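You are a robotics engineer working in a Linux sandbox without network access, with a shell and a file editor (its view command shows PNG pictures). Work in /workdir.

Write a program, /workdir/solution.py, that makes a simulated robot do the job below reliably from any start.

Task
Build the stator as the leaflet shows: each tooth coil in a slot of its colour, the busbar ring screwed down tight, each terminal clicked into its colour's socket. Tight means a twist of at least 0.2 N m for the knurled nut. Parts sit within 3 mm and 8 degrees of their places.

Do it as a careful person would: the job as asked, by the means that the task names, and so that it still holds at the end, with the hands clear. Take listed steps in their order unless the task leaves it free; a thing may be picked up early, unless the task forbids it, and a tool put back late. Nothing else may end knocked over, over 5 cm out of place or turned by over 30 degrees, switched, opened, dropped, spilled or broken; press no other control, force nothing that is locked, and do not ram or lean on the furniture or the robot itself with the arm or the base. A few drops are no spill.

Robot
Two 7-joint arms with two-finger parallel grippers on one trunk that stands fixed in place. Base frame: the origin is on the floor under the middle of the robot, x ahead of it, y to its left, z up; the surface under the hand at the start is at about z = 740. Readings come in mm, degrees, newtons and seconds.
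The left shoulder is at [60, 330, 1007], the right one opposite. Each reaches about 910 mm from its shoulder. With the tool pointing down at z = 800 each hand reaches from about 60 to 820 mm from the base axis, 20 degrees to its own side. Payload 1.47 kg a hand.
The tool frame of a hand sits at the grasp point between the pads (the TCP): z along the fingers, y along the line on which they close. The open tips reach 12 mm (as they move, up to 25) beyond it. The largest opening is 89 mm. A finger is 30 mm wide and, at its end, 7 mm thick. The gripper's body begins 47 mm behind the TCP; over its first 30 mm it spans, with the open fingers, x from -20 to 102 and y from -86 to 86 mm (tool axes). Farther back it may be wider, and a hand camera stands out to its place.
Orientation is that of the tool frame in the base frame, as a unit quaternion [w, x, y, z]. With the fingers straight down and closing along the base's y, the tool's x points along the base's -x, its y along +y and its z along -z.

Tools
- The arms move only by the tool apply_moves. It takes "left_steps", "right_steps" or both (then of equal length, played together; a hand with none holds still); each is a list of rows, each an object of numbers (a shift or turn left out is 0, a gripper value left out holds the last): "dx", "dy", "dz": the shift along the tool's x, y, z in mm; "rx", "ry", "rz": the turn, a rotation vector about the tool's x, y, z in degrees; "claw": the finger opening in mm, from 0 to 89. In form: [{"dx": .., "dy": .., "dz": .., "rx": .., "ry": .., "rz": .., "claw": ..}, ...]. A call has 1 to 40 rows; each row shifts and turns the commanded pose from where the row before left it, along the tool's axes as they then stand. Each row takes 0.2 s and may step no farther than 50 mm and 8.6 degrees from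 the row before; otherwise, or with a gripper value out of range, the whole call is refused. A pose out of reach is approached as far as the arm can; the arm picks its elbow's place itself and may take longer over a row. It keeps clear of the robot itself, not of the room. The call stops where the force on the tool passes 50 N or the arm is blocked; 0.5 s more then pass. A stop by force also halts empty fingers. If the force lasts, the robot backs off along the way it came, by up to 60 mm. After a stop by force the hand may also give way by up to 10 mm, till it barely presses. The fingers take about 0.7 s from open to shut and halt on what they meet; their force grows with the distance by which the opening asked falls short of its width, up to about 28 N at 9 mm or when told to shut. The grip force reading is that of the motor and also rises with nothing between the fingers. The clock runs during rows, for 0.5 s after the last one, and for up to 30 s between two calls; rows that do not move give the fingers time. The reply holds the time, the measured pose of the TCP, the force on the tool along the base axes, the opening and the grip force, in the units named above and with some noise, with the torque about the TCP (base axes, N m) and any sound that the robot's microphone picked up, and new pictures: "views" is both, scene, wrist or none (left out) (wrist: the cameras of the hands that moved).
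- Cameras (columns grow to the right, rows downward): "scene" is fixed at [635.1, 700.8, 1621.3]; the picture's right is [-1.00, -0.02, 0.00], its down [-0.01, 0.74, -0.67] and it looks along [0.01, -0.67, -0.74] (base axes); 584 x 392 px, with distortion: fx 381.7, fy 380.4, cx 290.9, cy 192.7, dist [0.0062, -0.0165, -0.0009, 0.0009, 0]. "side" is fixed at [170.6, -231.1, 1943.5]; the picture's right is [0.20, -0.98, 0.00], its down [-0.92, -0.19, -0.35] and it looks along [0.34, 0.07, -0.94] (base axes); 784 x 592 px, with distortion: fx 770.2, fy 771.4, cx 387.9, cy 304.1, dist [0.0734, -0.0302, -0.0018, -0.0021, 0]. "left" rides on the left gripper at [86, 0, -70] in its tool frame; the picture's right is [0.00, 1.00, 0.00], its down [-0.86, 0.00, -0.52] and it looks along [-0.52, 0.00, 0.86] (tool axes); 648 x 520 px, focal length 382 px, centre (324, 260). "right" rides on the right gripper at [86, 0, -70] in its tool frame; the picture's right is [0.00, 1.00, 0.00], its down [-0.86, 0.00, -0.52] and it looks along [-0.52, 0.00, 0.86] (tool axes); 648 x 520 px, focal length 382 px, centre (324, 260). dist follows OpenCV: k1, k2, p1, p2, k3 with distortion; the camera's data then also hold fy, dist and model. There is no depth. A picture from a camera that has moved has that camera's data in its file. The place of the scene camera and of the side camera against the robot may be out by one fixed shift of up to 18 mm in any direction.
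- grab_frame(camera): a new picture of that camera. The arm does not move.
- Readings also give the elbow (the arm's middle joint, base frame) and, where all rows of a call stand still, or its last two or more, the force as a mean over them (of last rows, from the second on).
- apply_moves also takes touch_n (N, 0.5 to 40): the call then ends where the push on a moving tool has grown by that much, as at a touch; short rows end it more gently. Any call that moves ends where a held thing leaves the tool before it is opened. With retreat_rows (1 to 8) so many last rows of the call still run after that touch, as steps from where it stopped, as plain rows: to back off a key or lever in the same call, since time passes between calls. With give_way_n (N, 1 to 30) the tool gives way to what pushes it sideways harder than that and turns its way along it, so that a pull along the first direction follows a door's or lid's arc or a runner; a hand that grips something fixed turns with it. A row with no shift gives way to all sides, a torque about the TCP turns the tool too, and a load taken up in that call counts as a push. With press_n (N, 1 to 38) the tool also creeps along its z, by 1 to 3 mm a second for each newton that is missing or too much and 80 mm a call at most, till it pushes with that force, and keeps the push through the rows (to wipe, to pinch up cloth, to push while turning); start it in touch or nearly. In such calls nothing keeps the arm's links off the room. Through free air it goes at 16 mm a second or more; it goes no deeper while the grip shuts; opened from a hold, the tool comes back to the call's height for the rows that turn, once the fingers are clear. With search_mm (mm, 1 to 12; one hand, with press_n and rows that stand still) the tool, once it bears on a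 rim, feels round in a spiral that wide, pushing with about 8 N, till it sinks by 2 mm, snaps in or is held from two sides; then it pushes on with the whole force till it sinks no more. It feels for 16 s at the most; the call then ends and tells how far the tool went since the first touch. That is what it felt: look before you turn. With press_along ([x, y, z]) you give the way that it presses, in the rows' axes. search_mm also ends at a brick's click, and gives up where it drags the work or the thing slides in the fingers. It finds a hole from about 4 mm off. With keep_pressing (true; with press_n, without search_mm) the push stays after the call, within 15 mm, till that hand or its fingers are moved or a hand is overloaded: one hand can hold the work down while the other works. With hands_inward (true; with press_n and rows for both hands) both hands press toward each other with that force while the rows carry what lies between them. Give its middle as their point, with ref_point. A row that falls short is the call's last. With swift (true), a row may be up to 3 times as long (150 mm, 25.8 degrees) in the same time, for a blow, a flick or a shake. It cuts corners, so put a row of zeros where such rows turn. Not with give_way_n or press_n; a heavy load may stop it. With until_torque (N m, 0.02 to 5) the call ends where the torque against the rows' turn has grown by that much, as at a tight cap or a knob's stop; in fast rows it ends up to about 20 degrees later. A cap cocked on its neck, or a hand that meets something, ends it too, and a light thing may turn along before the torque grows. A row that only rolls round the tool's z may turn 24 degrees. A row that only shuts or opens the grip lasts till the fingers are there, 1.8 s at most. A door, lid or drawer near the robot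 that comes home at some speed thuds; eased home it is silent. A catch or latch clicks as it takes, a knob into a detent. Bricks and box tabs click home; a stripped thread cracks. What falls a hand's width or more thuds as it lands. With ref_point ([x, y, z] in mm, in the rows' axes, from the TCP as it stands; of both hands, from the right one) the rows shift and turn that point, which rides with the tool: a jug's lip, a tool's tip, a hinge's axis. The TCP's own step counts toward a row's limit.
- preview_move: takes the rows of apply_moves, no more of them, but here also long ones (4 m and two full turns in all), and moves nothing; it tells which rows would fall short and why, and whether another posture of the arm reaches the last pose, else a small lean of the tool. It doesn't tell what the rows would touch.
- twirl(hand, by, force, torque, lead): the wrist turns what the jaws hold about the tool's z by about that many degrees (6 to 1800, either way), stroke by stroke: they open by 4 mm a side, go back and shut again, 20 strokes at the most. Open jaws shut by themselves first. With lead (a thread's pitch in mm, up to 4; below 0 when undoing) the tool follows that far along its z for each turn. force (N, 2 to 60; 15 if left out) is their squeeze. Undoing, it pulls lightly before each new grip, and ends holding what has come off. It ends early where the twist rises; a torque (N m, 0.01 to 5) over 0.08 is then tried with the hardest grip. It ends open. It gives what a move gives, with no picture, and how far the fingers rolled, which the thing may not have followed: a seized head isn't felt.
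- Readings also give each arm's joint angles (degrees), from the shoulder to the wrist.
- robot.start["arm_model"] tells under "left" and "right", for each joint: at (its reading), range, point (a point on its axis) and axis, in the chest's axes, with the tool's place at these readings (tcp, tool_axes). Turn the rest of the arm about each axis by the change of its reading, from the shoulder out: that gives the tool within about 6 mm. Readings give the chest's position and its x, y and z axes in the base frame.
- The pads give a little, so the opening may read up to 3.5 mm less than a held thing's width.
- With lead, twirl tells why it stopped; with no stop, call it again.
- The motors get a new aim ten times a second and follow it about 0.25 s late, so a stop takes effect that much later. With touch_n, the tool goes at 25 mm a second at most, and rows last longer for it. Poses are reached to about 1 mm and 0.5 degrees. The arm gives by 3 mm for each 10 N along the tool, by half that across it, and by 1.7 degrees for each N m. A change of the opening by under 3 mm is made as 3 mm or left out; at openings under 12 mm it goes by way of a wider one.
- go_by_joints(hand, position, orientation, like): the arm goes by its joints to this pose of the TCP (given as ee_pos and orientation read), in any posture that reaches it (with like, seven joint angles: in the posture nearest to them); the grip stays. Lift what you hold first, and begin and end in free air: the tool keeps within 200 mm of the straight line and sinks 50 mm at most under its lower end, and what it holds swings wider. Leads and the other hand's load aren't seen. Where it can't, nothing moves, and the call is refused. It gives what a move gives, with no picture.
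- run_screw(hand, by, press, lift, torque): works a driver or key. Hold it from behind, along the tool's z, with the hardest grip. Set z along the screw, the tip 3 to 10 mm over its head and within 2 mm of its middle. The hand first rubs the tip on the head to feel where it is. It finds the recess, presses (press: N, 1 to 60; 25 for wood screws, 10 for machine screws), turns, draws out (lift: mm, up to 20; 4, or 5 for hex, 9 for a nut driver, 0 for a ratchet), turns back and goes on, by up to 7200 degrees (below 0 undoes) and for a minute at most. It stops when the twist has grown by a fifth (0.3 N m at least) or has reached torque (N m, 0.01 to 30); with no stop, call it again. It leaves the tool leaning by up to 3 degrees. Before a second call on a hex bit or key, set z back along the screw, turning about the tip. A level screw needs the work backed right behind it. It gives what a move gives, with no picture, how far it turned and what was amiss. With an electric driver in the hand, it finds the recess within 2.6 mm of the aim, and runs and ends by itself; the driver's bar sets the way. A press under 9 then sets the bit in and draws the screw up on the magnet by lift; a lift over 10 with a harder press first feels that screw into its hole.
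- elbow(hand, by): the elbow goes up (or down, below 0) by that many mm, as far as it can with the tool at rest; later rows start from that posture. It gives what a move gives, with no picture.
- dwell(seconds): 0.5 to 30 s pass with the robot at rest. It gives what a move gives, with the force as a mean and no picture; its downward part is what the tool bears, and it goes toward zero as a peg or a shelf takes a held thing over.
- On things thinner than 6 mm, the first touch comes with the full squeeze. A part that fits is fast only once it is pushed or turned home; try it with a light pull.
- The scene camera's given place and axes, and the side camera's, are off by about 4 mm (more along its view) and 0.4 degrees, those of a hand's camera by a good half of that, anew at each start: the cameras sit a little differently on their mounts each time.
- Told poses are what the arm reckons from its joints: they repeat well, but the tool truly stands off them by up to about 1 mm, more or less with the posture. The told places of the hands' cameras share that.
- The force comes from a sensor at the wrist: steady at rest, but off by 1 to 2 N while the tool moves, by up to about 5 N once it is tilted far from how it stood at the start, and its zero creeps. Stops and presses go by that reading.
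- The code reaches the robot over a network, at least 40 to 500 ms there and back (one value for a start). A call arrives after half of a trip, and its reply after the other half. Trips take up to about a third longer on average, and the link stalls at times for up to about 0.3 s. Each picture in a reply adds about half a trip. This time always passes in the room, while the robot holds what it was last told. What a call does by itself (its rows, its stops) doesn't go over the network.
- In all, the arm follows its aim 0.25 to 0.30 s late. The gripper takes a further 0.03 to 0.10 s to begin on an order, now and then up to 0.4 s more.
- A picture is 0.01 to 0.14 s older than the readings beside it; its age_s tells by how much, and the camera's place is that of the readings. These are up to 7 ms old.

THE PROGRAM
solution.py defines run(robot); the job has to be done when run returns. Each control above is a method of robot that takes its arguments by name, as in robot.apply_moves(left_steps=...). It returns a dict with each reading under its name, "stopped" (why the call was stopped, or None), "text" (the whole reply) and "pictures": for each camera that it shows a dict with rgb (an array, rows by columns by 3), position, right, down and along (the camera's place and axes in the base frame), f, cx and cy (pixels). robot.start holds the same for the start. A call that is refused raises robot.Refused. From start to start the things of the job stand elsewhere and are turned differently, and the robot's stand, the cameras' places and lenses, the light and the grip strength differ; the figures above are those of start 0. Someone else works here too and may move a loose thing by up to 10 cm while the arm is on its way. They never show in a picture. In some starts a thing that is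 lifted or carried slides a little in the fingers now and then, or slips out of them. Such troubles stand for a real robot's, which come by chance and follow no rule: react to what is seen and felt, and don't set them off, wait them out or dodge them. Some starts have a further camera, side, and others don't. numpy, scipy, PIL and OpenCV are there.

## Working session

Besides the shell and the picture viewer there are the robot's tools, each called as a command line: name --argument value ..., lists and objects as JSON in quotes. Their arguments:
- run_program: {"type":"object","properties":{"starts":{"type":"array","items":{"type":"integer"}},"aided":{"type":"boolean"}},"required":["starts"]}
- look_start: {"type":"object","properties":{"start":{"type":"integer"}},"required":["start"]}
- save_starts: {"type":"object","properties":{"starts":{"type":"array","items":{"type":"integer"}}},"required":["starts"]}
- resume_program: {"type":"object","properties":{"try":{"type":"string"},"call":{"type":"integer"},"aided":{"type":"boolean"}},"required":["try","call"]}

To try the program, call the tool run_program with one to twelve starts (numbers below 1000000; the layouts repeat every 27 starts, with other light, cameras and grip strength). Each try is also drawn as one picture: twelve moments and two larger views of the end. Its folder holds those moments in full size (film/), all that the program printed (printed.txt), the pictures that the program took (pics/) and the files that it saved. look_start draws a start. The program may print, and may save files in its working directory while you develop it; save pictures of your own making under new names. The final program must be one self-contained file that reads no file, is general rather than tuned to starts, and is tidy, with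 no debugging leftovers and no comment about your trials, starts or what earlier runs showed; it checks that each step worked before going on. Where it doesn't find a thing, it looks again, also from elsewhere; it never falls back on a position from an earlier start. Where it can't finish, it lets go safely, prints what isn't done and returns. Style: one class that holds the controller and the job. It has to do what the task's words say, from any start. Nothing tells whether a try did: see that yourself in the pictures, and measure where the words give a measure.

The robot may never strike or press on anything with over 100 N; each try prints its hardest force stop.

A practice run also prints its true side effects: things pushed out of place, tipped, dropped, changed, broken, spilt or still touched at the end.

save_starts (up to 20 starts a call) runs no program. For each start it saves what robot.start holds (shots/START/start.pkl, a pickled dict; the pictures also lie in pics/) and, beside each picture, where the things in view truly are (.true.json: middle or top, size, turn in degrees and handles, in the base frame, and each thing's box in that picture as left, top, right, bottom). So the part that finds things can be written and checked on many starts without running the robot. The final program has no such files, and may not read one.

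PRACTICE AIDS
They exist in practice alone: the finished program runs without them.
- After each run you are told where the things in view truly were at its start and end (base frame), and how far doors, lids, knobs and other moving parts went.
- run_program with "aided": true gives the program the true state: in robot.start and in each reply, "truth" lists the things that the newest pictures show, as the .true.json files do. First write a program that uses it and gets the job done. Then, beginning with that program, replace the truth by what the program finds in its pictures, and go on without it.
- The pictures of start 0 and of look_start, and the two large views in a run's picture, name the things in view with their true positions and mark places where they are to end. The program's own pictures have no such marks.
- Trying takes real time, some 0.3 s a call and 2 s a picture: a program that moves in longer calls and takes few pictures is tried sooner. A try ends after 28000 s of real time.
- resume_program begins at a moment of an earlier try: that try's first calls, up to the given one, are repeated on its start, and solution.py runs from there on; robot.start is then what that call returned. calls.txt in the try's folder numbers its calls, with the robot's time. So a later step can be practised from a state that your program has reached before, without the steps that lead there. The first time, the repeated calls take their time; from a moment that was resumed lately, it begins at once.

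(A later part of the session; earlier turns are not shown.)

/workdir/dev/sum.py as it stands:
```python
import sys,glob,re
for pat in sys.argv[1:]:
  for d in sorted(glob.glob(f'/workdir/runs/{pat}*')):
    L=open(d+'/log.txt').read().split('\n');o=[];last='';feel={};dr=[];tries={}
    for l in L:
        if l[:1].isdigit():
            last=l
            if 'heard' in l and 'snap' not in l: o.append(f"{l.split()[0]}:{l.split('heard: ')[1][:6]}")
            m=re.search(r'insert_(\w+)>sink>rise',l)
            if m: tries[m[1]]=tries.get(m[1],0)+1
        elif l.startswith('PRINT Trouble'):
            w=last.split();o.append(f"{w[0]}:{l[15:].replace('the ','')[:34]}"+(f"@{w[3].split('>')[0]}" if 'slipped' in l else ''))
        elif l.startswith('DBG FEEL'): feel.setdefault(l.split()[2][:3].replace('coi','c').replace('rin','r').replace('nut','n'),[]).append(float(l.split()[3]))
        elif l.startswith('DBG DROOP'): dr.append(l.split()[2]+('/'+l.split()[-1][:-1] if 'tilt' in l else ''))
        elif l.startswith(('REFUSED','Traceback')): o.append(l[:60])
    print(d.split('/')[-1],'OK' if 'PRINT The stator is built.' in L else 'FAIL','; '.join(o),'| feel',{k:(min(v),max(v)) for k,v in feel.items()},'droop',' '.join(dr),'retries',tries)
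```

```bash
cd /workdir && cat src/30_see.py src/40_find.py | tail -c +29501; cat src/50_plan.py
```

```text
      for attempt in range(3):
            views += self.survey(attempt)
            if self.find_housing(views) and self.find_furniture(views):
                break
        if sorted(self.slot_colours) != sorted(COLOURS * 3):
            raise RuntimeError("the housing is not to be seen")
        for hand in HANDS[::-1]:
            self.calibrate(hand)
            self.feel_rim(hand)
        for view in views:
            view.pose = view.told @ self.arms[view.hand].lens
        self.find_furniture(views)
        self.note(views)

    # ------------------------------------------------------------------ choosing grips

    def pinches(self, part):
        """Where the pads can close on a part: the point between them, the line that they close
        along, the width there, and the pitches of the hand at which the part can then be fitted."""
        upright, gentle = abs(part.pose[2, 2]) > 0.9, (0, 12, -12, 24, -24)
        if part.kind == "coil" and part.pose[2, 2] > 0.9:
            return [((0, 0, 0), 0, 24.3, gentle), ((3, 0, 0), 90, 26, ())]
        if part.kind == "coil":
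            spans = {way: self.corners(Record(kind="coil", pose=turn(z=-way)))[:, 0]
                     for way in ((0, 90) if upright else [heading(part.pose[2]) + 90])}
            return [(apply(turn(z=way), ((span.min() + span.max()) / 2, 0, 33)), way, np.ptp(span), ())
                    for way, span in spans.items()]
        if part.kind == "ring":
            return [((0, 60.2, 0), 90, 50.8, gentle[:3])] + [
                (apply(turn(z=way), (46.4, 0, 0)), way, 23, ()) for way in range(214, 330, 28)]
        if part.kind == "nut":
            return [((0, 0, 7), way, 25.6, gentle[:3]) for way in range(0, 180, 18)]
        return [((0, 0, 2.7), 90, 14.8, () if upright else (55, -55)), ((0, 0, 12), 90, 14.8, ()),
                ((0, 0, TERMINAL_LENGTH / 2), None, TERMINAL_LENGTH, ())]

    def pad_pose(self, point, yaw, pitch, bite, opening):
        """The tool pose whose lowest pad corner is level with a point, and whose pads are centred
        over that point where they are bite higher."""
        slope = np.radians(max(abs(pitch), 1e-3))
        centre = (min(30 * np.cos(slope), bite / np.tan(slope)) - bite * np.tan(slope)) / 2
        side = 1 if pitch >= 0 else -1
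        corner = apply(shift(*point) @ turn(z=yaw), (-side * centre, 0, 0))
        return tool(corner, yaw, pitch) @ shift(15 * side, 0, -self.fingertip(opening))

    def turning_grips(self, nut):
        """Grips by a corner of the pads, with which a nut goes from its head onto its rim, or from
        there upright; the fingers clear the table before and after the quarter turn."""
        overturned = nut.pose[2, 2] < -0.9
        poses = ([SHAPES["nut"].rests[2] @ turn(z=yaw) for yaw in range(0, 360, 30)] if overturned
                 else [turn(z=heading(-nut.pose[2]))])
        return [Record(pose=pose @ self.pad_pose((-2, 0, 1.6), 0, 64, 0, 25.6), width=25.6, opening=38.6,
                       fits=False, cost=0) for pose in poses]

    def grips(self, part):
        """The ways to take a part from where it lies, each with the tool's pose in the part's frame."""
        if part.kind == "nut" and part.pose[2, 2] < 0.9:
            return self.turning_grips(part)
        tall = part.kind == "coil" and abs(part.pose[2, 2]) > 0.9
        height, bite = (50.5, 11.5) if tall else (1.6, 10.5 if part.kind == "ring" else 6.3)
        found = []
        for point, way, width, fitting in self.pinches(part):
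            closing = part.pose[:3, :3] @ ((0, 0, 1) if way is None else turn(z=way)[:3, 0])
            if abs(closing[2]) > 0.1:
                continue
            x, y, _ = apply(part.pose, point)
            pitches = fitting if 55 in fitting else (0, 12, -12, 24, -24, 36, -36, 46)
            for yaw, pitch in itertools.product(heading(closing) + np.array([90, -90]), pitches):
                pose = self.pad_pose((x, y, part.level + height), yaw, pitch, bite, width)
                if 55 in fitting and (pitch < 0 or pose[:3, 2] @ part.pose[:3, 2] < 0):
                    continue
                found.append(Record(pose=np.linalg.inv(part.pose) @ pose, width=width, opening=width + 13,
                                    fits=pitch in fitting,
                                    cost=abs(pitch) / 16 * (55 not in fitting) + 0.5 * (not fitting)))
        return found

    def rough_grips(self, part):
        """Grips from any side and with any bit of the pads, to get a part out of a tight spot."""
        found, rolls = [], part.kind != "coil" and not self.is_round(part.kind, part.pose)
        for way in heading(part.pose[:3, 2 * rolls]) + np.arange(0, 180 * (part.kind != "ring"), 15):
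            corners = apply(turn(z=-way), self.corners(part))
            (x, y, z), (width, length, tall) = (corners.min(0) + corners.max(0)) / 2, np.ptp(corners, axis=0)
            point = apply(turn(z=way), (x, y, z if rolls else z + tall / 2 - 4))
            for yaw, pitch in itertools.product((way + 90, way - 90), (0, 10, -10, 22, -22, 35, -35, 48, -48, 60)):
                level = tool(point, yaw, pitch) @ shift(z=-self.fingertip(width))
                for aside, bite in itertools.product((0, 0.6, -0.6, 1, -1), (2, 6, 14)):
                    pose = level @ shift(aside * max(12, length / 2 - 1), 0, bite)
                    lowest = pose[2, 3] + self.fingertip(width) * pose[2, 2] - 15 * abs(pose[2, 0])
                    if width < 72 and lowest > part.level + 1:
                        found.append(Record(pose=np.linalg.inv(part.pose) @ pose, width=width, opening=width + 7,
                                            fits=False, cost=2 * abs(aside) + abs(pitch) / 30 + width / 10 + 4 / bite))
        return found

    def judge(self, hand, poses, lifts, grip, rows, margin=0.0):
        """The cost of working at each tool pose, coming down onto it from lifts higher."""
        highs = poses.copy()
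        highs[:, 2, 3] += lifts
        joints, cost = self.inverse(hand, highs)
        left = np.flatnonzero(np.isfinite(cost))
        if len(left):
            balls = self.hand_balls(grip.width, grip.opening)
            room = self.clearance(poses[left], balls, rows, -np.inf)
            free = (room > margin) & (self.clearance(poses[left], balls, [], self.table) > 0)
            cost[left] += (self.inverse(hand, poses[left], joints[left])[1]
                           + np.where(free, np.maximum(0, 1 - room / 10), np.inf))
        return cost

    def ways_to_take(self, part, grips, rows=None):
        """Those grips with which a hand can take a part, as (cost, hand, grip), cheapest first.
        A grip that has failed costs more, and after two failures it is left out."""
        rows, ways = rows or self.obstacles(without=part), []
        for hand, width in itertools.product(HANDS, {grip.width for grip in grips}):
            alike = [grip for grip in grips if grip.width == width]
            poses = np.array([part.pose @ grip.pose for grip in alike])
            for grip, pose, cost in zip(alike, poses, self.judge(hand, poses, CLEAR_HEIGHT, alike[0], rows)):
                failed = sum(np.linalg.norm((pose - other)[:3, 3]) < 8 and angle_between(pose, other) < 7
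                             for other in self.failures)
                if np.isfinite(cost) and failed < 2:
                    ways.append((cost + grip.cost + failed, hand, grip))
        return sorted(ways, key=lambda way: way[0])

    def letting_go(self, kind, seat, grip):
        """The tool pose at which a part is let go. A coil slides down the last of its slot alone,
        as the fingers have to stay over its neighbours."""
        pose = seat @ grip.pose
        if kind == "coil":
            lowest = apply(pose, self.finger_points(grip.width))[:, 2].min()
            return shift(z=seat[2, 3] + COIL_HEIGHT + 2 - lowest) @ pose
        return shift(z=THREAD_START - RING_TOP) @ pose if kind == "nut" else pose

    def lift_over(self, kind, poses, grip):
        """How much higher than these poses a hand with a part in it is at the clear height."""
        points = apply(np.linalg.inv(grip.pose), self.corners(Record(kind=kind, pose=np.eye(4))))
        balls = np.vstack([self.hand_balls(grip.width), np.c_[points, np.zeros(len(points))]])
        depth = RING_HEIGHT if kind == "ring" else 0
        return depth - self.clearance(poses, balls, [], self.table + CLEAR_HEIGHT)

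    def best_seat(self, hand, grip, places):
        """The cheapest way for a hand with this grip to fill one of these places: cost, place, spin."""
        kind = places[0].kind
        options = [(place, spin) for place in places
                   for spin in (range(0, 360, 15) if kind in ("nut", "terminal") else [0])]
        seats = [self.housing @ place.pose @ turn(z=spin) for place, spin in options]
        poses = np.array([self.letting_go(kind, seat, grip) for seat in seats])
        lifts = self.lift_over(kind, poses, grip)
        costs = self.judge(hand, poses, lifts, Record(width=grip.width, opening=grip.width + 8), self.obstacles())
        return (costs.min(), *options[costs.argmin()])

    def direct_plan(self, part, places):
        """A plan to fit a part with the grip that takes it from where it lies, or None."""
        best = None
        grips = [grip for grip in self.grips(part) if grip.fits and part.score > SURE_MATCH]
        for cost, hand, grip in self.ways_to_take(part, grips):
            if best is None or cost < best.cost - 0.5:
                more, place, spin = self.best_seat(hand, grip, places)
                if np.isfinite(more) and (best is None or cost + more < best.cost):
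                    best = Record(action=self.fit_part, cost=cost + more, part=part, hand=hand, grip=grip,
                                  place=place, spin=spin)
        return best

    def free_spots(self, part):
        """Other points of the bench with room for this part, those on its way to the housing first."""
        spots = np.array([(x, y, self.table) for x in range(390, 760, 45) for y in range(-500, 501, 50)])
        room = self.gaps(self.obstacles(without=part), spots)[0].min(1) - SHAPES[part.kind].reach
        detour = sum(np.linalg.norm(spots - end, axis=1) for end in (self.middle(part), self.housing[:3, 3]))
        order = np.argsort(detour + 4 * np.maximum(0, 45 - room))
        return spots[order][(room > 15)[order] & (np.abs(spots[order, 1] - self.housing[1, 3]) < 500)]

    def setting_down(self, kind, rests, grip):
        """The tool poses that set a part down in these rests; higher where a finger is in the way."""
        poses = rests @ grip.pose
        sunk = -self.clearance(poses, self.hand_balls(grip.width, grip.opening), [], self.table + 1)
        poses[:, 2, 3] += np.clip(sunk, 0, 0 if kind == "coil" else 10)
        return poses

    def moving_plan(self, part, ways, rest, sequels):
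        """A plan to take a part in one of these ways and to set it down in this rest, at a spot and
        turn from which one of the sequels can take it again; or None."""
        ways = [way for hand in HANDS for way in [way for way in ways if way[1] == hand][:6]]
        rest = shift(*-apply(rest, SHAPES[part.kind].middle)[:2]) @ rest
        rows, spots = self.obstacles(without=part, finished=True), self.free_spots(part)
        for first in range(0, len(spots) if sequels and ways else 0, 12):
            rests = np.array([shift(*spot) @ turn(z=yaw) @ rest for spot in spots[first:first + 12]
                              for yaw in range(0, 360, 30)])
            onward = np.min([cost + self.judge(hand, rests @ grip.pose, CLEAR_HEIGHT, grip, rows, 3.0)
                             for cost, hand, grip in sequels], 0)
            costs = onward + [cost + self.judge(hand, self.setting_down(part.kind, rests, grip), CLEAR_HEIGHT, grip, rows)
                              for cost, hand, grip in ways]
            if np.isfinite(costs.min()):
                way, index = np.unravel_index(costs.argmin(), costs.shape)
                return Record(action=self.move_part, cost=costs.min(), part=part, hand=ways[way][1],
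                              grip=ways[way][2], rest=rests[index])
        return None

    @staticmethod
    def next_rests(part):
        """The rests in which to set a part down next. What is on its head is laid on a side first."""
        rests = SHAPES[part.kind].rests
        if part.pose[2, 2] > -0.9:
            return rests[:1]
        return rests[1:3] if part.kind == "coil" else [rests[1] @ turn(z=spin) for spin in range(0, 360, 30)]

    def grips_for(self, part, rests):
        """Those grips on a part with which it can be set down in one of these rests, the best first."""
        return sorted((grip for grip in self.grips(part) if any(
            pose[2, 2] < -0.42 and abs(pose[2, 1]) < 0.1 for pose in np.array(rests) @ grip.pose)),
            key=lambda grip: grip.cost)

    def onward_ways(self, part):
        return [(0, hand, grip) for hand in HANDS for grip in self.grips_for(part, self.next_rests(part))[:2]]

    def staging_plan(self, part, places):
        """A plan to set a part down so that a new grip can fit it, or at least stand it up; or None."""
        for rest in self.next_rests(part):
            model = Record(kind=part.kind, pose=shift(z=self.table) @ rest, level=self.table)
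            fitting = [grip for grip in self.grips(model) if grip.fits][:10]
            sequels = [(grip.cost + self.best_seat(hand, grip, places)[0], hand, grip)
                       for hand in HANDS for grip in fitting] or self.onward_ways(model)
            sequels = sorted((way for way in sequels if np.isfinite(way[0])), key=lambda way: way[0])[:6]
            plan = self.moving_plan(part, self.ways_to_take(part, self.grips_for(part, [rest])), rest, sequels)
            if plan:
                return plan
        return None

    def clearing_plan(self, part):
        """A plan to move a part as it lies to a roomy spot, or None."""
        ways = self.ways_to_take(part, self.grips(part) + self.rough_grips(part))
        return self.moving_plan(part, ways, shift(z=-part.level) @ part.pose, self.onward_ways(part))

    def rakes(self, part, way):
        """Poses of the open hand with one pad behind and a little over a part that is to go this way."""
        corners, found = self.corners(part), []
        frame = shift(*self.middle(part)[:2], corners[:, 2].max() + RAKE_DEPTH / 2) @ turn(z=heading(way))
        back = ((corners - self.middle(part)) @ way).min()
        for side, skew, pitch, gap, aside in itertools.product(
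                (1, -1), range(-60, 61, 10), (0, 20, 35, 45, 52, 60), (4, 2, 0, -2), (0, 6, -6)):
            pad = self.pad_pose(apply(frame, (back - gap, aside, 0)), heading(way) + 90 * side + skew, pitch, 1, RAKE_WIDTH)
            found.append(Record(pose=np.linalg.inv(part.pose) @ pad @ shift(y=side * RAKE_WIDTH / 2), width=RAKE_WIDTH,
                                opening=RAKE_WIDTH, cost=abs(skew) / 40 - gap / 2 + abs(aside) / 10))
        return found

    def raking_plan(self, part):
        """A plan to draw a part off what hems it in with one finger, or None."""
        rows = self.obstacles(without=part)
        walls = [row for row in rows if row[6] > part.level + 3]
        slides = sorted(np.c_[circle(RAKE_LENGTH, corners=12), np.zeros(12)],
                        key=lambda slide: -self.gaps(walls, self.corners(part) + slide)[0].min())
        for slide in slides[:3]:
            for cost, hand, rake in self.ways_to_take(part, self.rakes(part, slide / RAKE_LENGTH)):
                if np.isfinite(self.judge(hand, (shift(*slide) @ part.pose @ rake.pose)[None], CLEAR_HEIGHT, rake, rows)[0]):
                    return Record(action=self.rake_part, cost=cost, part=part, hand=hand, grip=rake, slide=slide)
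        return None

    def hemmed_in(self):
        """The nuts and terminals that no proper grip would reach beside the finished stator."""
        rows = self.furniture + self.fixture(finished=True)
        return [part for part in self.parts if part.kind in ("nut", "terminal")
                and not self.ways_to_take(part, self.grips(part), rows)]

    def plans(self, places):
        """Plans, or None, that bring a loose part to one of these places or nearer to that; the best first."""
        if places[0].kind == "ring":
            yield from map(self.clearing_plan, self.hemmed_in())
        wanted = [part for part in self.parts if sort_of(part) == sort_of(places[0])]
        for planner in (self.direct_plan, self.staging_plan):
            yield from sorted(filter(None, (planner(part, places) for part in wanted)), key=lambda plan: plan.cost)
        neighbours = [other for part in wanted for other in self.parts if sort_of(other) != sort_of(part)
                      and self.gaps(self.outline(other), self.corners(part))[0].min() < 35]
        yield from map(self.clearing_plan, wanted + neighbours)
        yield from (self.raking_plan(part) for part in wanted if part.kind != "ring")

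    def plan(self, places):
        return next(filter(None, self.plans(places)), None)
```

```bash
cd /workdir && cat src/60_job.py
```

```text
    # ------------------------------------------------------------------ taking and setting down

    def approach(self, hand, part, goal):
        """Brings the open hand over a part for a close look, and returns its height over the goal.
        The camera gets a steep view: of the ring one that takes in the socket discs, and of a nut
        on its rim one from right above, as it looks like a level one at a slant."""
        aside = apply(part.pose, (0, SOCKET_OFFSET, 0)) - goal[:3, 3] if part.kind == "ring" else (0, 0)
        pitch = 22 if part.kind == "nut" and not self.is_round(part.kind, part.pose) else -12
        steep = shift(*aside[:2]) @ goal @ turn(y=max(0, pitch - pitch_of(goal)))
        least = 110 if part.kind == "ring" else 50 if self.middle(part)[2] > self.table + 25 else 66
        pose = steep if self.reaches(hand, shift(z=least) @ steep, shift(z=CLEAR_HEIGHT) @ steep) else goal
        hover = next((height for height in range(least, int(CLEAR_HEIGHT), 15) if self.clearance(
            shift(z=height) @ np.array([pose, goal]), self.hand_balls(WIDE_OPEN), self.obstacles(), self.table
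        ).min() > 12), CLEAR_HEIGHT)
        self.work_with(hand)
        self.travel(hand, shift(z=CLEAR_HEIGHT) @ pose)
        self.line(hand, shift(z=hover) @ pose, claw=WIDE_OPEN)
        return hover

    def lie_of(self, coil):
        """A level frame under a lying coil: what the grip goes by, whichever side is up."""
        x, y, *_ = self.outline(coil)[0]
        return shift(x, y, coil.level) @ turn(z=heading(coil.pose[:3, 2]))

    def look_again(self, hand, part):
        """The part as the hand's camera now shows it, provided that it still lies as it did."""
        self.parts = [other for other in self.parts if other is not part]
        self.note([self.snap(hand)], self.middle(part), 130)
        for seen in self.parts:
            if sort_of(seen) == sort_of(part) and np.linalg.norm(self.middle(seen) - self.middle(part)) < 15:
                if part.kind in ("nut", "terminal"):
                    seen.pose = seen.pose @ turn(z=heading(part.pose[:3, 0] @ seen.pose[:3, :3]))
                if part.kind == "coil" and max(abs(seen.pose[2, 2]), abs(part.pose[2, 2])) < 0.5:
                    seen.pose = self.lie_of(seen) @ np.linalg.inv(self.lie_of(part)) @ part.pose
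                if angle_between(seen.pose, part.pose) < 20:
                    return seen
        raise RuntimeError(f"the {part.kind} does not lie as it was last seen")

    def come_down(self, plan):
        """Lowers the fingers to the plan's part after a close look at it. Returns the part as then
        seen, and by how much the fingers stopped short."""
        hand, grip = plan.hand, plan.grip
        self.failures.append(plan.part.pose @ grip.pose)
        hover = self.approach(hand, plan.part, plan.part.pose @ grip.pose)
        part = self.look_again(hand, plan.part)
        goal = part.pose @ grip.pose
        if np.isinf(self.judge(hand, goal[None], hover, grip, self.obstacles(without=part), -1.0)[0]):
            raise RuntimeError(f"the chosen grip does not reach the {part.kind}")
        if plan.action == self.fit_part and part.score < SURE_MATCH:
            raise RuntimeError(f"the {part.kind} is not seen clearly enough to be fitted")
        self.parts = [other for other in self.parts if other is not part]
        over = self.corners(part)[:, 2].max() + 12 - apply(goal, self.finger_points(grip.opening))[:, 2].min()
        self.line(hand, shift(z=hover) @ goal, claw=grip.opening)
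        self.line(hand, shift(z=min(hover, over)) @ goal)
        return part, self.lower(hand, goal)

    def pick(self, plan):
        """Takes the plan's part, and feels that it comes free."""
        hand, grip, arm = plan.hand, plan.grip, self.arms[plan.hand]
        part, short = self.come_down(plan)
        if short > (3 if plan.action == self.fit_part else 5):
            raise RuntimeError(f"a finger met something on its way down to the {part.kind}")
        if self.reply["stopped"]:
            self.rise(hand, 1.0)
        self.set_claw(hand, 0)
        width = self.opening(hand)
        if width > 5 and (plan.action != self.fit_part or abs(width - grip.width) < 2.5):
            arm.load = Record(kind=part.kind, colour=part.colour, width=width, source=part.pose,
                              grip=np.linalg.inv(part.pose) @ arm.aim)
        if not (arm.load and self.rise(hand, 12, touch=10)):
            self.let_go(hand, grip.opening - width)
            raise RuntimeError(f"the fingers did not get a proper hold of the {part.kind}")

    def held(self, hand):
        load = self.arms[hand].load
        return Record(pose=load.grip, width=load.width, opening=load.width + 13)

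    def let_go(self, hand, by=8.0):
        self.arms[hand].load = None
        self.set_claw(hand, self.opening(hand) + by)

    def set_down(self, hand, rest, anyway=False):
        """Lowers the held part till it bears on the bench, and lets go of it there."""
        load = self.arms[hand].load
        goal = self.setting_down(load.kind, rest[None], self.held(hand))[0]
        self.carry(hand, goal)
        self.lower(hand, shift(z=15) @ goal, step=5.0)
        short = self.measured(hand)[2, 3] - goal[2, 3] if self.reply["stopped"] else self.lower(hand, goal, step=2.5)
        if short > 12 and not anyway:
            raise RuntimeError(f"something is in the way where the {load.kind} was to be set down")
        self.let_go(hand, 13)
        self.rise_clear(hand)

    def move_part(self, plan):
        self.pick(plan)
        self.set_down(plan.hand, plan.rest)
        self.parts.append(Record(kind=plan.part.kind, colour=plan.part.colour, pose=plan.rest,
                                 level=self.table, score=1.0))

    def rake_part(self, plan):
        """Feels its way down behind a part with one finger, along what slopes there, and draws it out."""
        hand, arm = plan.hand, self.arms[plan.hand]
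        part, _ = self.come_down(plan)
        deepest = shift(z=-RAKE_DEPTH) @ part.pose @ plan.grip.pose
        short = self.lower(hand, deepest, touch=3.0, step=2.0)
        self.lower(hand, shift(*plan.slide / RAKE_LENGTH * short * 0.7) @ deepest, touch=8.0, step=2.0)
        self.line(hand, shift(*plan.slide) @ arm.aim, step=4.0, touch=15)
        self.note([self.look_at(self.middle(part) + plan.slide)])

    def put_back(self):
        """Sets down whatever a hand still holds where it came from, and lifts the hands clear."""
        for hand, arm in self.arms.items():
            if arm.load:
                self.set_down(hand, arm.load.source, anyway=True)
            self.rise_clear(hand)

    # ------------------------------------------------------------------ fitting

    def droop(self, hand):
        """By how much the held part has swung about the line of the pads."""
        view, load = self.snap(hand), self.arms[hand].load
        pivot = shift(*apply(np.linalg.inv(load.grip), (0, 0, 4)))
        poses = {angle: view.tool @ pivot @ turn(y=-angle) @ np.linalg.inv(load.grip @ pivot)
                 for angle in range(-20, 91, 5)}
        corners = np.vstack([self.corners(Record(kind=load.kind, pose=pose)) for pose in poses.values()])
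        window = self.window(view, load, self.project(view, corners), 2)
        return max(poses, key=lambda angle: self.match(window, load.kind, poses[angle]))

    def carry_over(self, plan):
        """Brings the held part over its place; returns the tool pose at which it is to be let go."""
        hand, kind, grip = plan.hand, plan.place.kind, self.held(plan.hand)
        goal = self.letting_go(kind, self.arms[hand].housing @ plan.place.pose @ turn(z=plan.spin), grip)
        self.carry(hand, shift(z=40 * (kind == "terminal")) @ goal)
        if abs(self.opening(hand) - grip.width) > 3 or kind == "terminal" and self.droop(hand) > 15:
            raise RuntimeError(f"the {kind} has shifted in the fingers")
        return goal

    def sink(self, hand, goal, hover, slack, offsets, touch=4.0):
        """Lowers the held part till it is within slack of a goal. Where it sticks higher up, these
        offsets (x, y and a turn about the housing's axis) are tried one after the other."""
        centre = shift(*self.housing[:3, 3])
        for x, y, *yaw in offsets:
            aim = shift(x, y) @ centre @ turn(z=sum(yaw)) @ np.linalg.inv(centre) @ goal
            self.line(hand, shift(z=hover) @ aim)
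            short = self.lower(hand, aim, touch, step=3.0)
            if slack <= short < slack + 2.2:    # caught askew in the mouth, which a firmer push rights
                short = self.lower(hand, aim, touch + 6, step=2.0)
            if short < slack:
                return
            hover = short + 3
            self.rise(hand, 3)
        raise RuntimeError(f"the {self.arms[hand].load.kind} does not go into its place")

    def insert_coil(self, hand, goal):
        self.sink(hand, goal, COIL_HEIGHT, 20, spiral(1.6))
        self.let_go(hand)
        self.rise(hand, 22)

    def insert_ring(self, hand, goal):
        offsets = [(*point, yaw) for yaw in (0, 1, -1) for point in spiral(1.4)]
        self.sink(hand, goal, STUD_TOP - POST_TOP + 12, 12, offsets)
        self.let_go(hand, 12)
        self.rise(hand, 25)

    def insert_nut(self, hand, goal):
        self.sink(hand, goal, STUD_TOP - THREAD_START + 10, 6.5, spiral(1.8), touch=6.0)
        self.let_go(hand)

    def insert_terminal(self, hand, goal):
        self.sounds = self.sounds.replace("snap", "")
        self.sink(hand, shift(z=2.5) @ goal, TERMINAL_LENGTH - TERMINAL_BODY + 7, 3, spiral(1.4))
        for force in CLICK_FORCES:
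            self.lower(hand, shift(z=-25) @ self.arms[hand].aim, touch=force, step=2.0)
            if "snap" in self.sounds:
                self.let_go(hand)
                return self.rise(hand, 35)
        raise RuntimeError("the terminal does not click")

    def feel(self, hand, place, point, force):
        """Presses the shut fingertips on a point of a place; returns how much too high that is."""
        arm = self.arms[hand]
        pitch = pitch_of(arm.aim)
        goal = self.pad_pose(apply(arm.housing @ place.pose, point), heading(arm.aim[:3, 0]),
                             pitch * (abs(pitch) > 2), 1.0, 0)
        self.line(hand, shift(z=max(10, arm.aim[2, 3] - goal[2, 3])) @ goal, claw=0)
        depth = 4 + force
        return self.lower(hand, shift(z=-depth) @ goal, touch=force, step=2.5) - depth

    def press_home(self, hand, place, point):
        """Checks by touch that a part is down in its place, with a firm push if it is not yet."""
        height = self.feel(hand, place, point, 6)
        if height > 1.5:
            height = self.feel(hand, place, point, 20)
        if abs(height) > 2:
            raise RuntimeError(f"the {place.kind} is not down in its place")

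    def stand_over(self, place, height):
        """Brings the better placed hand upright over a place. Returns it, and the tool pose that has
        the fingertips this much over the place."""
        options = []
        for hand, arm in self.arms.items():
            point = apply(arm.housing @ place.pose, (0, 0, 0)) + (0, 0, height + self.fingertip(25.6))
            pose = tool(point, heading(point - arm.shoulder))
            cost = self.inverse(hand, np.array([pose, shift(z=35) @ pose]))[1].max()
            options.append((cost + np.linalg.norm(point - arm.shoulder) / 1000 + 0.3 * arm.parked, hand, pose))
        _, hand, pose = min(options, key=lambda option: option[0])
        self.work_with(hand)
        self.travel(hand, shift(z=35) @ pose)
        return hand, pose

    def twirl_tight(self, hand, pose):
        """Turns the nut between the fingers, and tells whether it got tight."""
        for _ in range(5):
            self.take_reply(hand, self.robot.twirl(hand=hand, by=1080, force=15, torque=NUT_TORQUE, lead=THREAD_PITCH))
            self.arms[hand].aim = self.measured(hand)
            if "rose to the torque" in self.reply["text"]:
                return True
            self.line(hand, tool(pose[:3, 3], heading(self.measured(hand)[:3, 0])))
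        return False

    def tighten(self, place):
        """Runs a nut down its stud till it is tight, and feels that it then sits on the ring."""
        for _ in range(3):
            hand, pose = self.stand_over(place, 5)
            self.set_claw(hand, 38)
            tight = self.lower(hand, pose) < 2 and self.twirl_tight(hand, pose)
            self.rise(hand, 25)
            height = self.feel(hand, place, 13.5 * self.arms[hand].aim[:3, 1] + (0, 0, NUT_HEIGHT), 4)
            if tight and abs(height) < 1.5:
                return
            if height < -3:
                break
        raise RuntimeError("the nut is not tight on the ring")

    def click_home(self, place):
        """Presses a terminal that stands in its socket till it is home."""
        hand, _ = self.stand_over(place, 0)
        if all(abs(self.feel(hand, place, (0, 0, 0), force)) > 1.3 for force in CLICK_FORCES):
            raise RuntimeError(f"the {place.colour} terminal is not in its socket")

    def fit_part(self, plan):
        """Takes a part, puts it into its place and makes sure of it there."""
        hand, place = plan.hand, plan.place
        self.pick(plan)
        goal, dropped = self.carry_over(plan), False
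        try:
            {"coil": self.insert_coil, "ring": self.insert_ring, "nut": self.insert_nut,
             "terminal": self.insert_terminal}[place.kind](hand, goal)
        except RuntimeError:
            if self.arms[hand].load:
                raise
            dropped = True      # right over its place, so it may have fallen into it
            self.rise_clear(hand)
        if place.kind == "nut":
            self.tighten(place)
        elif place.kind != "terminal":
            self.press_home(hand, place, (0, 0, COIL_HEIGHT) if place.kind == "coil" else (0, 48, RING_HEIGHT + 0.5))
        elif dropped:
            self.click_home(place)
        place.filled, self.failures = True, []

    def check_terminals(self):
        """Presses the fitted terminals home again if one was heard to come loose."""
        if "pop" in self.sounds:
            for place in self.places:
                if place.kind == "terminal" and place.filled:
                    place.filled = False
                    self.click_home(place)
                    place.filled = True
            self.sounds = ""

    # ------------------------------------------------------------------ the job

    def list_places(self):
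        def place(kind, colour, pose):
            return Record(kind=kind, colour=colour, pose=pose, filled=False)

        self.places = [place("coil", colour, turn(z=40 * index) @ shift(SLOT_RADIUS, 0, BORE_FLOOR))
                       for colour in COLOURS for index in range(9) if self.slot_colours[index] == colour]
        self.places += [place("ring", None, RING_SEAT)]
        self.places += [place("nut", None, shift(*stud, RING_TOP)) for stud in STUDS]
        self.places += [place("terminal", COLOURS[index], RING_SEAT @ shift(
            (index - 1) * SOCKET_SPACING, SOCKET_OFFSET, RING_HEIGHT + TERMINAL_BODY) @ turn(x=180))
            for index in (2, 1, 0)]

    def open_places(self):
        return [place for place in self.places if not place.filled]

    def advance(self, attempt):
        """Fits the next part of the leaflet, or does what brings that nearer."""
        todo = self.open_places()
        plan = self.plan([place for place in todo if sort_of(place) == sort_of(todo[0])])
        if plan:
            plan.action(plan)
        else:
            self.failures = []
            self.note(self.survey(attempt))

    def assemble(self):
        """Works through the places. After a trouble the hand is emptied and lost parts are looked for."""
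        attempt, fewest, spot, lost = 0, len(self.places), None, Counter()
        while attempt < 24:
            try:
                if spot is not None:
                    self.put_back()
                    self.search(spot, attempt, lost)
                spot, lost = None, self.missing()
                if self.open_places():
                    self.advance(attempt)
                self.check_terminals()
            except self.troubles as trouble:
                print("Trouble:", trouble)
                busy = min(HANDS, key=lambda hand: self.arms[hand].parked)
                spot = np.r_[self.measured(busy)[:2, 3], self.table]
            left = len(self.open_places())
            if left == 0 and spot is None:
                return
            attempt, fewest = (0, left) if left < fewest else (attempt + 1, fewest)

    def withdraw(self):
        for _ in range(3):
            try:
                self.put_back()
                for hand in HANDS:
                    self.park(hand)
                return
            except self.troubles as trouble:
                print("Trouble:", trouble)

    def build(self):
        for _ in range(3):
            try:
                self.get_bearings()
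            except self.troubles as trouble:
                print("Trouble:", trouble)
                continue
            self.list_places()
            self.assemble()
            break
        self.withdraw()
        undone = [" ".join(filter(None, sort_of(place)[::-1])) for place in self.open_places()]
        print("Not done: the whole job." if not self.places else
              f"Not done: {', '.join(undone)}." if undone else "The stator is built.")


def run(robot):
    StatorBuilder(robot).build()
```

```bash
cd /workdir && python3 dev/sum.py 033 | grep start225 | cut -c1-700; cat dev/track.py | head -40; cat dev/rec.py | head -40; ls runs/033_start225 | head -20; grep -n -i "nut" runs/033_start225/printed.txt | cut -c1-200 | head -40
```

```text
033_start225 OK 160:chosen grip does not reach coil; 280:nut does not lie as it was last se; 332:nut does not lie as it was last se; 340:nut does not lie as it was last se; 346:nut does not lie as it was last se; 353:nut does not lie as it was last se | feel {'rim': (-0.5, -0.2), 'c': (-0.1, 0.2), 'r': (-0.1, -0.1), 'n': (0.0, 0.4)} droop 10/1 -5/1 -15/1 retries {'coil': 2, 'terminal': 3}
"""RUN name: true places of the things of that name, whenever they change"""
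import sys;sys.path.insert(0,'/workdir/dev')
from rec import load
R=load(sys.argv[1]);N={int(l.split()[0]):l.split()[3] for l in open(f'/workdir/runs/{sys.argv[1]}/log.txt') if l[0].isdigit()};last=None
lo,hi=(int(sys.argv[3]),int(sys.argv[4])) if len(sys.argv)>3 else (0,99999)
for i,r in enumerate(R):
    T={(tuple(int(x) for x in t['centre']),t['tilt'],int(t['yaw'])) for t in r[2].get('truth',[]) if sys.argv[2] in t['name']}
    new=T-(last or set())
    if new and lo<=i<=hi and 'carry' not in N.get(i,'') and 'twirl' not in N.get(i,''): print(i,N.get(i,'')[-32:],*new)
    last=T|(last or set())
import pickle,glob,sys,numpy as np,cv2
def load(run):
    out=[];f=open(glob.glob(f'/workdir/runs/{run}/rec.pkl')[0] if '/' not in run else run,'rb')
    while True:
        try: r=pickle.load(f)
        except EOFError: break
        if not(isinstance(r[2],tuple)): out.append(r)
    return out
def pics(run,calls,out,cols=3,scale=0.6,crop=None):
    sys.path.insert(0,'/workdir/dev');from mont import mont
    R=load(run);ims=[list(R[c][2]['pictures'].values())[0]['rgb'][...,::-1] for c in calls]
    mont(ims,out,cols,scale,crop,[str(c) for c in calls])
if __name__=='__main__':
    a=sys.argv
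    if a[2]=='text':
        R=load(a[1])
        for c in a[3:]: print(c,{k:(v if not isinstance(v,list) or len(v)<3 else (len(v),v[0])) for k,v in R[int(c)][1].items()},R[int(c)][2]['text'][:1500])
    else: pics(a[1],list(map(int,a[5:])),'/tmp/m.png',int(a[2]),float(a[3]),None if a[4]=='-' else list(map(int,a[4].split(','))))
calls.txt
film
film.png
log.txt
pics
printed.txt
rec.pkl
solution.py
state.pkl
```

```bash
cd /workdir && cat dev/tail.py | head -150; cat dev/mk.sh
```

```text
import sys, pickle, traceback, time
Refused=KeyError
class Spy:
    def __init__(s, robot):
        s.r=robot; s.start=robot.start; s.Refused=robot.Refused; s.n=0; s.log=open('log.txt','w',buffering=1); s.b=None
        s.rec=open('rec.pkl','wb'); pickle.dump(('start',{},robot.start),s.rec)
    def state(s,b,hand,a):
        with open('state.pkl','ab') as f: pickle.dump(dict(n=s.n,hand=hand,a=a,d={k:v for k,v in b.__dict__.items() if k not in('robot','reply','troubles')}),f)
    def __getattr__(s,name):
        f=getattr(s.r,name)
        def call(**kw):
            st=[fr.name for fr in traceback.extract_stack()[:-1] if fr.filename==__file__ or 'solution' in fr.filename]
            st='>'.join(x for x in st if x not in('run','build','play','call','<listcomp>','<module>','assemble','advance','hold_still','fit_part','come_down'))
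            try: r=f(**kw)
            except s.Refused as e:
                s.log.write(f'REFUSED {name} {st} {e}\n'); pickle.dump((name,kw,('refused',str(e))),s.rec); raise
            s.n+=1
            h=kw.get('hand') or ('left' if 'left_steps' in kw else 'right')
            rows=kw.get(h+'_steps',[])
            ex=[l for l in r['text'].split('\n') if not l.startswith(('time','left_','right_','chest','stopped: None')) and len(l)<600]
            s.log.write(f"{s.n} t={r['time']:.0f} {h[0].upper()} {st} n={len(rows)} p={r[h+'_ee_pos']} F={r[h+'_force']} w={r[h+'_grip_width']} {'STOP '+r['stopped'].split(':')[-1][:34] if r['stopped'] else ''} {' | '.join(x for x in ex if 'heard' in x or name=='twirl' or 'search' in x)[:300]}\n")
            pickle.dump((name,kw,r),s.rec); s.rec.flush()
            return r
        return call
class Dev(StatorBuilder):
    def true_off(s,part):
        T=[t for t in s.reply.get('truth',[]) if part.kind in t['name'] and (part.colour or '') in t['name'] and 'holder' not in t['name']]
        if not T: return None
        c=apply(part.pose,{'coil':(2.9,0,31),'ring':(5,13.4,6),'nut':(0,0,7),'terminal':(0,0,16.75)}[part.kind])
        t=min(T,key=lambda t:np.linalg.norm(c-t['centre']))
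        return (t['centre']-c).round(1).tolist(),'yaw',None if part.kind in('nut','terminal') else round((t['yaw']-heading(part.pose[:3,0])+180)%360-180,1),'tilt',t['tilt']
    def inhand(s,hand,tag):
        L=s.arms[hand].load
        dbg(tag,L.kind,L.colour,s.true_off(Record(kind=L.kind,colour=L.colour,pose=s.measured(hand)@np.linalg.inv(L.grip))))
    def droop(s,hand):
        d=super().droop(hand);s.inhand(hand,f'DROOP {d}');s.robot.state(s,hand,());return d
    def look_again(s,hand,part):
        s.robot.state(s,hand,(part,));return super().look_again(hand,part)
    def plan(s,places):
        t0=time.process_time();p=super().plan(places)
        dbg('PLAN',sort_of(places[0]),p and (sort_of(p.part),s.middle(p.part).round().tolist(),p.hand,round(pitch_of(p.part.pose@p.grip.pose)),float(round(p.cost,1)),'s',round(p.part.score,2),'fit' if hasattr(p,'place') else ('rake',p.slide.round().tolist()) if hasattr(p,'slide') else ('to',p.rest[:2,3].round().tolist())),'missing',dict(s.missing()),'n',len(s.parts),'cpu',round(time.process_time()-t0,1))
        return p
    def feel(s,*a):
        h=super().feel(*a);dbg('FEEL',a[1].kind,round(h,1));return h
def run(robot):
    spy=Spy(robot)
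    import builtins;troubles=[]
    def pr(*a,**k): spy.log.write('PRINT '+' '.join(map(str,a))+'\n'); a[0]=='Trouble:' or builtins.print(*a,**k); troubles.append(a[-1]) if a[0]=='Trouble:' else None
    globals()['print']=pr; globals()['dbg']=lambda *a: spy.log.write('DBG '+' '.join(map(str,a))+'\n')
    if 'RESUME' in globals(): b=Dev.__new__(Dev);b.robot=spy;b.reply=robot.start;b.troubles=(RuntimeError,robot.Refused)
    else: b=Dev(spy)
    spy.b=b; t0=time.process_time()
    try:
        if 'RESUME' in globals():
            f=open(f'/workdir/runs/{RESUME[0]}/state.pkl','rb')
            try:
                while (nx:=pickle.load(f))['n']<=RESUME[1]: st=nx
            except EOFError: pass
            b.__dict__.update(st['d']);b.failures=[]
            for h,a in b.arms.items():
                a.parked=False
                if st['n']!=RESUME[1]: a.aim=b.measured(h);a.load=None
            if st['n']!=RESUME[1]: b.note(b.survey(0))
            if 'before' in globals(): before(b)
            b.assemble();b.withdraw();print('open',len(b.open_places()))
        else: b.build()
    except Exception as e:
        spy.log.write(traceback.format_exc()); builtins.print('EXC',repr(e)[:200])
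    builtins.print('calls',spy.n,'t',round(b.reply['time']),'cpu',round(time.process_time()-t0),'troubles',len(troubles))
#!/bin/sh
cd /workdir
if [ "$1" = final ]; then cat src/*.py > solution.py; else cat src/*.py dev/tail.py > solution.py; fi
if [ "$1" = resume ]; then echo "RESUME=('$2',$3)" >> solution.py; [ -n "$4" ] && cat "$4" >> solution.py; fi
if [ "$1" = with ]; then cat "$2" >> solution.py; fi
python3 -m py_compile solution.py && wc -l solution.py
```

```bash
cd /workdir && grep -n -E "PLAN|PRINT|look_again" runs/033_start225/log.txt | sed -n '20,60p' | cut -c1-230; python3 dev/track.py 033_start225 nut | cut -c1-200 | head -30
```

```text
209:DBG PLAN ('coil', 'blue') (('coil', 'blue'), [622.0, 217.0, 771.0], 'left', 0, 1.2, 's', np.float64(0.84), 'fit') missing {('nut', None): 1} n 9 cpu 0.1
214:195 t=401 L pick>look_again>look_again>snap n=1 p=[621.1, 216.5, 865.6] F=[0.9, -0.4, 0.3] w=88.8  
228:DBG PLAN ('coil', 'blue') (('coil', 'blue'), [589.0, -154.0, 771.0], 'right', 0, 1.4, 's', np.float64(0.87), 'fit') missing {('nut', None): 1} n 8 cpu 0.1
233:212 t=435 R pick>look_again>look_again>snap n=1 p=[589.0, -154.0, 865.8] F=[-0.2, 0.0, -0.1] w=88.8  
247:DBG PLAN ('coil', 'blue') (('coil', 'blue'), [802.0, 495.0, 771.0], 'left', 24, 3.9, 's', np.float64(0.87), ('to', [660.0, 500.0])) missing {('nut', None): 1} n 7 cpu 0.6
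252:229 t=471 L move_part>pick>look_again>look_again>snap n=1 p=[792.3, 493.1, 869.2] F=[0.7, -0.8, -0.4] w=88.8  
263:DBG PLAN ('coil', 'blue') (('coil', 'blue'), [660.0, 500.0, 771.0], 'left', 0, 1.3, 's', 1.0, 'fit') missing {('nut', None): 1} n 7 cpu 0.0
269:245 t=498 L pick>look_again>look_again>snap n=1 p=[659.9, 500.5, 865.8] F=[0.4, -0.4, 0.1] w=88.8  
283:DBG PLAN ('ring', None) (('ring', None), [623.0, -409.0, 746.0], 'right', 0, 2.3, 's', 0.68, 'fit') missing {('nut', None): 1} n 6 cpu 0.3
289:263 t=540 R pick>look_again>look_again>snap n=1 p=[573.4, -393.0, 874.4] F=[-0.2, 0.1, 0.0] w=88.8  
303:DBG PLAN ('nut', None) (('nut', None), [602.0, 563.0, 753.0], 'left', -26, 1.3, 's', np.float64(0.51), ('to', [660.0, 500.0])) missing {('nut', None): 1} n 5 cpu 0.7
308:280 t=578 L move_part>pick>look_again>look_again>snap n=1 p=[602.5, 581.9, 837.0] F=[0.4, -0.1, -0.1] w=88.8  
309:PRINT Trouble: the nut does not lie as it was last seen
311:DBG PLAN ('nut', None) (('nut', None), [597.0, 569.0, 747.0], 'left', 0, 0.4, 's', np.float64(0.97), 'fit') missing {('nut', None): 1} n 5 cpu 0.1
315:285 t=586 L pick>look_again>look_again>snap n=1 p=[597.2, 568.6, 832.9] F=[0.5, 0.1, -0.1] w=88.8  
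340:DBG PLAN ('nut', None) None missing {('nut', None): 1} n 4 cpu 0.0
361:DBG PLAN ('nut', None) (('nut', None), [548.0, 436.0, 747.0], 'left', 0, 0.4, 's', np.float64(0.97), 'fit') missing {} n 4 cpu 0.1
365:332 t=875 L pick>look_again>look_again>snap n=1 p=[548.6, 435.9, 832.5] F=[0.5, 0.0, 0.0] w=88.8  
366:PRINT Trouble: the nut does not lie as it was last seen
371:DBG PLAN ('nut', None) (('nut', None), [549.0, 436.0, 747.0], 'left', 0, 0.4, 's', np.float64(0.98), 'fit') missing {} n 4 cpu 0.1
375:340 t=892 L pick>look_again>look_again>snap n=1 p=[549.2, 436.1, 832.6] F=[0.7, -0.2, -0.5] w=88.8  
376:PRINT Trouble: the nut does not lie as it was last seen
380:DBG PLAN ('nut', None) (('nut', None), [549.0, 436.0, 747.0], 'left', 0, 0.5, 's', np.float64(0.97), 'fit') missing {} n 4 cpu 0.1
383:346 t=905 L pick>look_again>look_again>snap n=1 p=[549.2, 436.2, 832.7] F=[0.3, -0.1, -0.2] w=88.8  
384:PRINT Trouble: the nut does not lie as it was last seen
388:DBG PLAN ('nut', None) (('nut', None), [549.0, 437.0, 747.0], 'left', 0, 0.5, 's', np.float64(0.94), 'fit') missing {} n 4 cpu 0.1
392:353 t=920 L pick>look_again>look_again>snap n=1 p=[548.6, 436.8, 833.1] F=[0.3, -0.4, -0.4] w=88.8  
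393:PRINT Trouble: the nut does not lie as it was last seen
397:DBG PLAN ('nut', None) (('nut', None), [549.0, 437.0, 747.0], 'left', 0, 0.6, 's', np.float64(0.97), 'fit') missing {} n 4 cpu 0.1
401:360 t=935 L pick>look_again>look_again>snap n=1 p=[549.1, 436.4, 833.2] F=[0.5, -0.2, -0.3] w=88.8  
424:DBG PLAN ('terminal', 'blue') (('terminal', 'blue'), [577.0, 325.0, 748.0], 'left', 0, 2.6, 's', np.float64(0.92), ('to', [525.0, 334.0])) missing {} n 3 cpu 0.6
429:386 t=1144 L move_part>pick>look_again>look_again>snap n=1 p=[576.5, 324.9, 832.7] F=[0.8, 0.3, -0.3] w=88.8  
440:DBG PLAN ('terminal', 'blue') (('terminal', 'blue'), [525.0, 350.0, 748.0], 'right', 55, 1.6, 's', 1.0, 'fit') missing {} n 3 cpu 0.1
444:400 t=1169 R pick>look_again>look_again>snap n=1 p=[525.3, 327.0, 834.5] F=[-0.5, 0.4, 0.2] w=88.8  
458:DBG PLAN ('terminal', 'yellow') (('terminal', 'yellow'), [714.0, 445.0, 748.0], 'left', 0, 2.5, 's', np.float64(0.9), ('to', [615.0, 366.0])) missing {} n 2 cpu 0.5
463:417 t=1203 L move_part>pick>look_again>look_again>snap n=1 p=[713.4, 444.1, 832.4] F=[0.8, 0.4, -0.3] w=88.8  
474:DBG PLAN ('terminal', 'yellow') (('terminal', 'yellow'), [615.0, 350.0, 748.0], 'left', 55, 1.9, 's', 1.0, 'fit') missing {} n 2 cpu 0.0
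479:432 t=1227 L pick>look_again>look_again>snap n=1 p=[615.0, 372.4, 834.2] F=[0.6, -0.3, -1.1] w=88.5  
494:DBG PLAN ('terminal', 'red') (('terminal', 'red'), [624.0, 422.0, 748.0], 'left', 0, 2.5, 's', np.float64(0.84), ('to', [615.0, 366.0])) missing {} n 1 cpu 0.5
500:451 t=1262 L move_part>pick>look_again>look_again>snap n=1 p=[623.0, 422.4, 832.5] F=[0.3, 0.1, -0.8] w=88.5  
511:DBG PLAN ('terminal', 'red') (('terminal', 'red'), [615.0, 350.0, 748.0], 'left', 55, 1.7, 's', 1.0, 'fit') missing {} n 1 cpu 0.0
0  ((549, 437, 747), 0, -64) ((597, 570, 747), 0, 177)
289 pick>set_claw ((597, 570, 747), 1, 177)
290 pick>rise>line ((597, 570, 759), 1, 177)
292 insert_nut>sink>line ((581, -51, 862), 1, 118)
293 insert_nut>sink>lower>line ((580, -50, 841), 0, 119)
365 pick>rise>line ((549, 437, 759), 0, -64)
367 insert_nut>sink>line ((580, 140, 861), 1, -139)
368 insert_nut>sink>lower>line ((580, 140, 841), 0, -139)
```

```bash
cd /workdir && python3 dev/rec.py 033_start225 3 0.6 - 332 340 346 353 360 285; cat dev/t_close.py | head -40
```

```text
exec(open('/workdir/dev/off.py').read())
def states(run):
    f=open(f'/workdir/runs/{run}/state.pkl','rb');o=[]
    while True:
        try:o.append(pickle.load(f))
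        except EOFError: return o
def restored(rec,st):
    s=StatorBuilder.__new__(StatorBuilder);s.robot=R();s.reply=rec[0][2];s.__dict__.update(pickle.loads(pickle.dumps(st['d'])));return s
def names(run): return {int(l.split()[0]):l.split()[3] for l in open(f'/workdir/runs/{run}/log.txt') if l[0].isdigit()}
def runs(pats): return [d.split('/')[-1] for p in pats for d in sorted(glob.glob(f'/workdir/runs/{p}*'))]
CEN={'coil':(2.9,0,31),'ring':(5,13.4,6),'nut':(0,0,7),'terminal':(0,0,16.75)}
if __name__=='__main__':
  E={};t0=time.time()
  for run in runs(sys.argv[1:]):
    rec=load(run);N=names(run)
    for st in states(run):
        i=st['n']+1
        if not st['a'] or i not in N: continue
        s=restored(rec,st);old=st['a'][0];v=vw(s,rec,i)
        T=[t for t in rec[i][2]['truth'] if old.kind in t['name'] and 'holder' not in t['name'] and (old.colour or '') in t['name'] and np.linalg.norm(t['centre']-s.middle(old))<25]
        if not T: continue
        t=T[0];key=old.kind+('_lying' if old.kind=='coil' and t['tilt']>20 else '')
        P=[p for p in s.find_parts(v,np.array(t['centre']),50) if sort_of(p)==sort_of(old) and np.linalg.norm(apply(p.pose,CEN[p.kind])-t['centre'])<15]
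        if not P: print('MISS',run,i,t['name'],t['centre']);continue
        p=P[0];e=apply(p.pose,CEN[p.kind])-t['centre'];e=apply(turn(z=-heading(v.tool[:3,0])),e)
        dy=0 if key in('nut','coil_lying') else (heading(p.pose[:3,2 if p.kind=='terminal' else 0])-t['yaw']+180)%360-180
        if key=='terminal': dy=(dy+45)%90-45
        if abs(dy)>4 or np.abs(e[:2]).max()>2.6: print('BAD',run,i,t['name'],e.round(1),round(dy),round(p.score,2),t['tilt'])
        else: E.setdefault(key,[]).append((*e[:2],dy,p.score))
  for k,e in E.items(): e=np.array(e);print(k,len(e),'mean',e.mean(0).round(2),'sd',e.std(0).round(2),'min',e[:,3].min().round(2))
  print(round(time.time()-t0))
```

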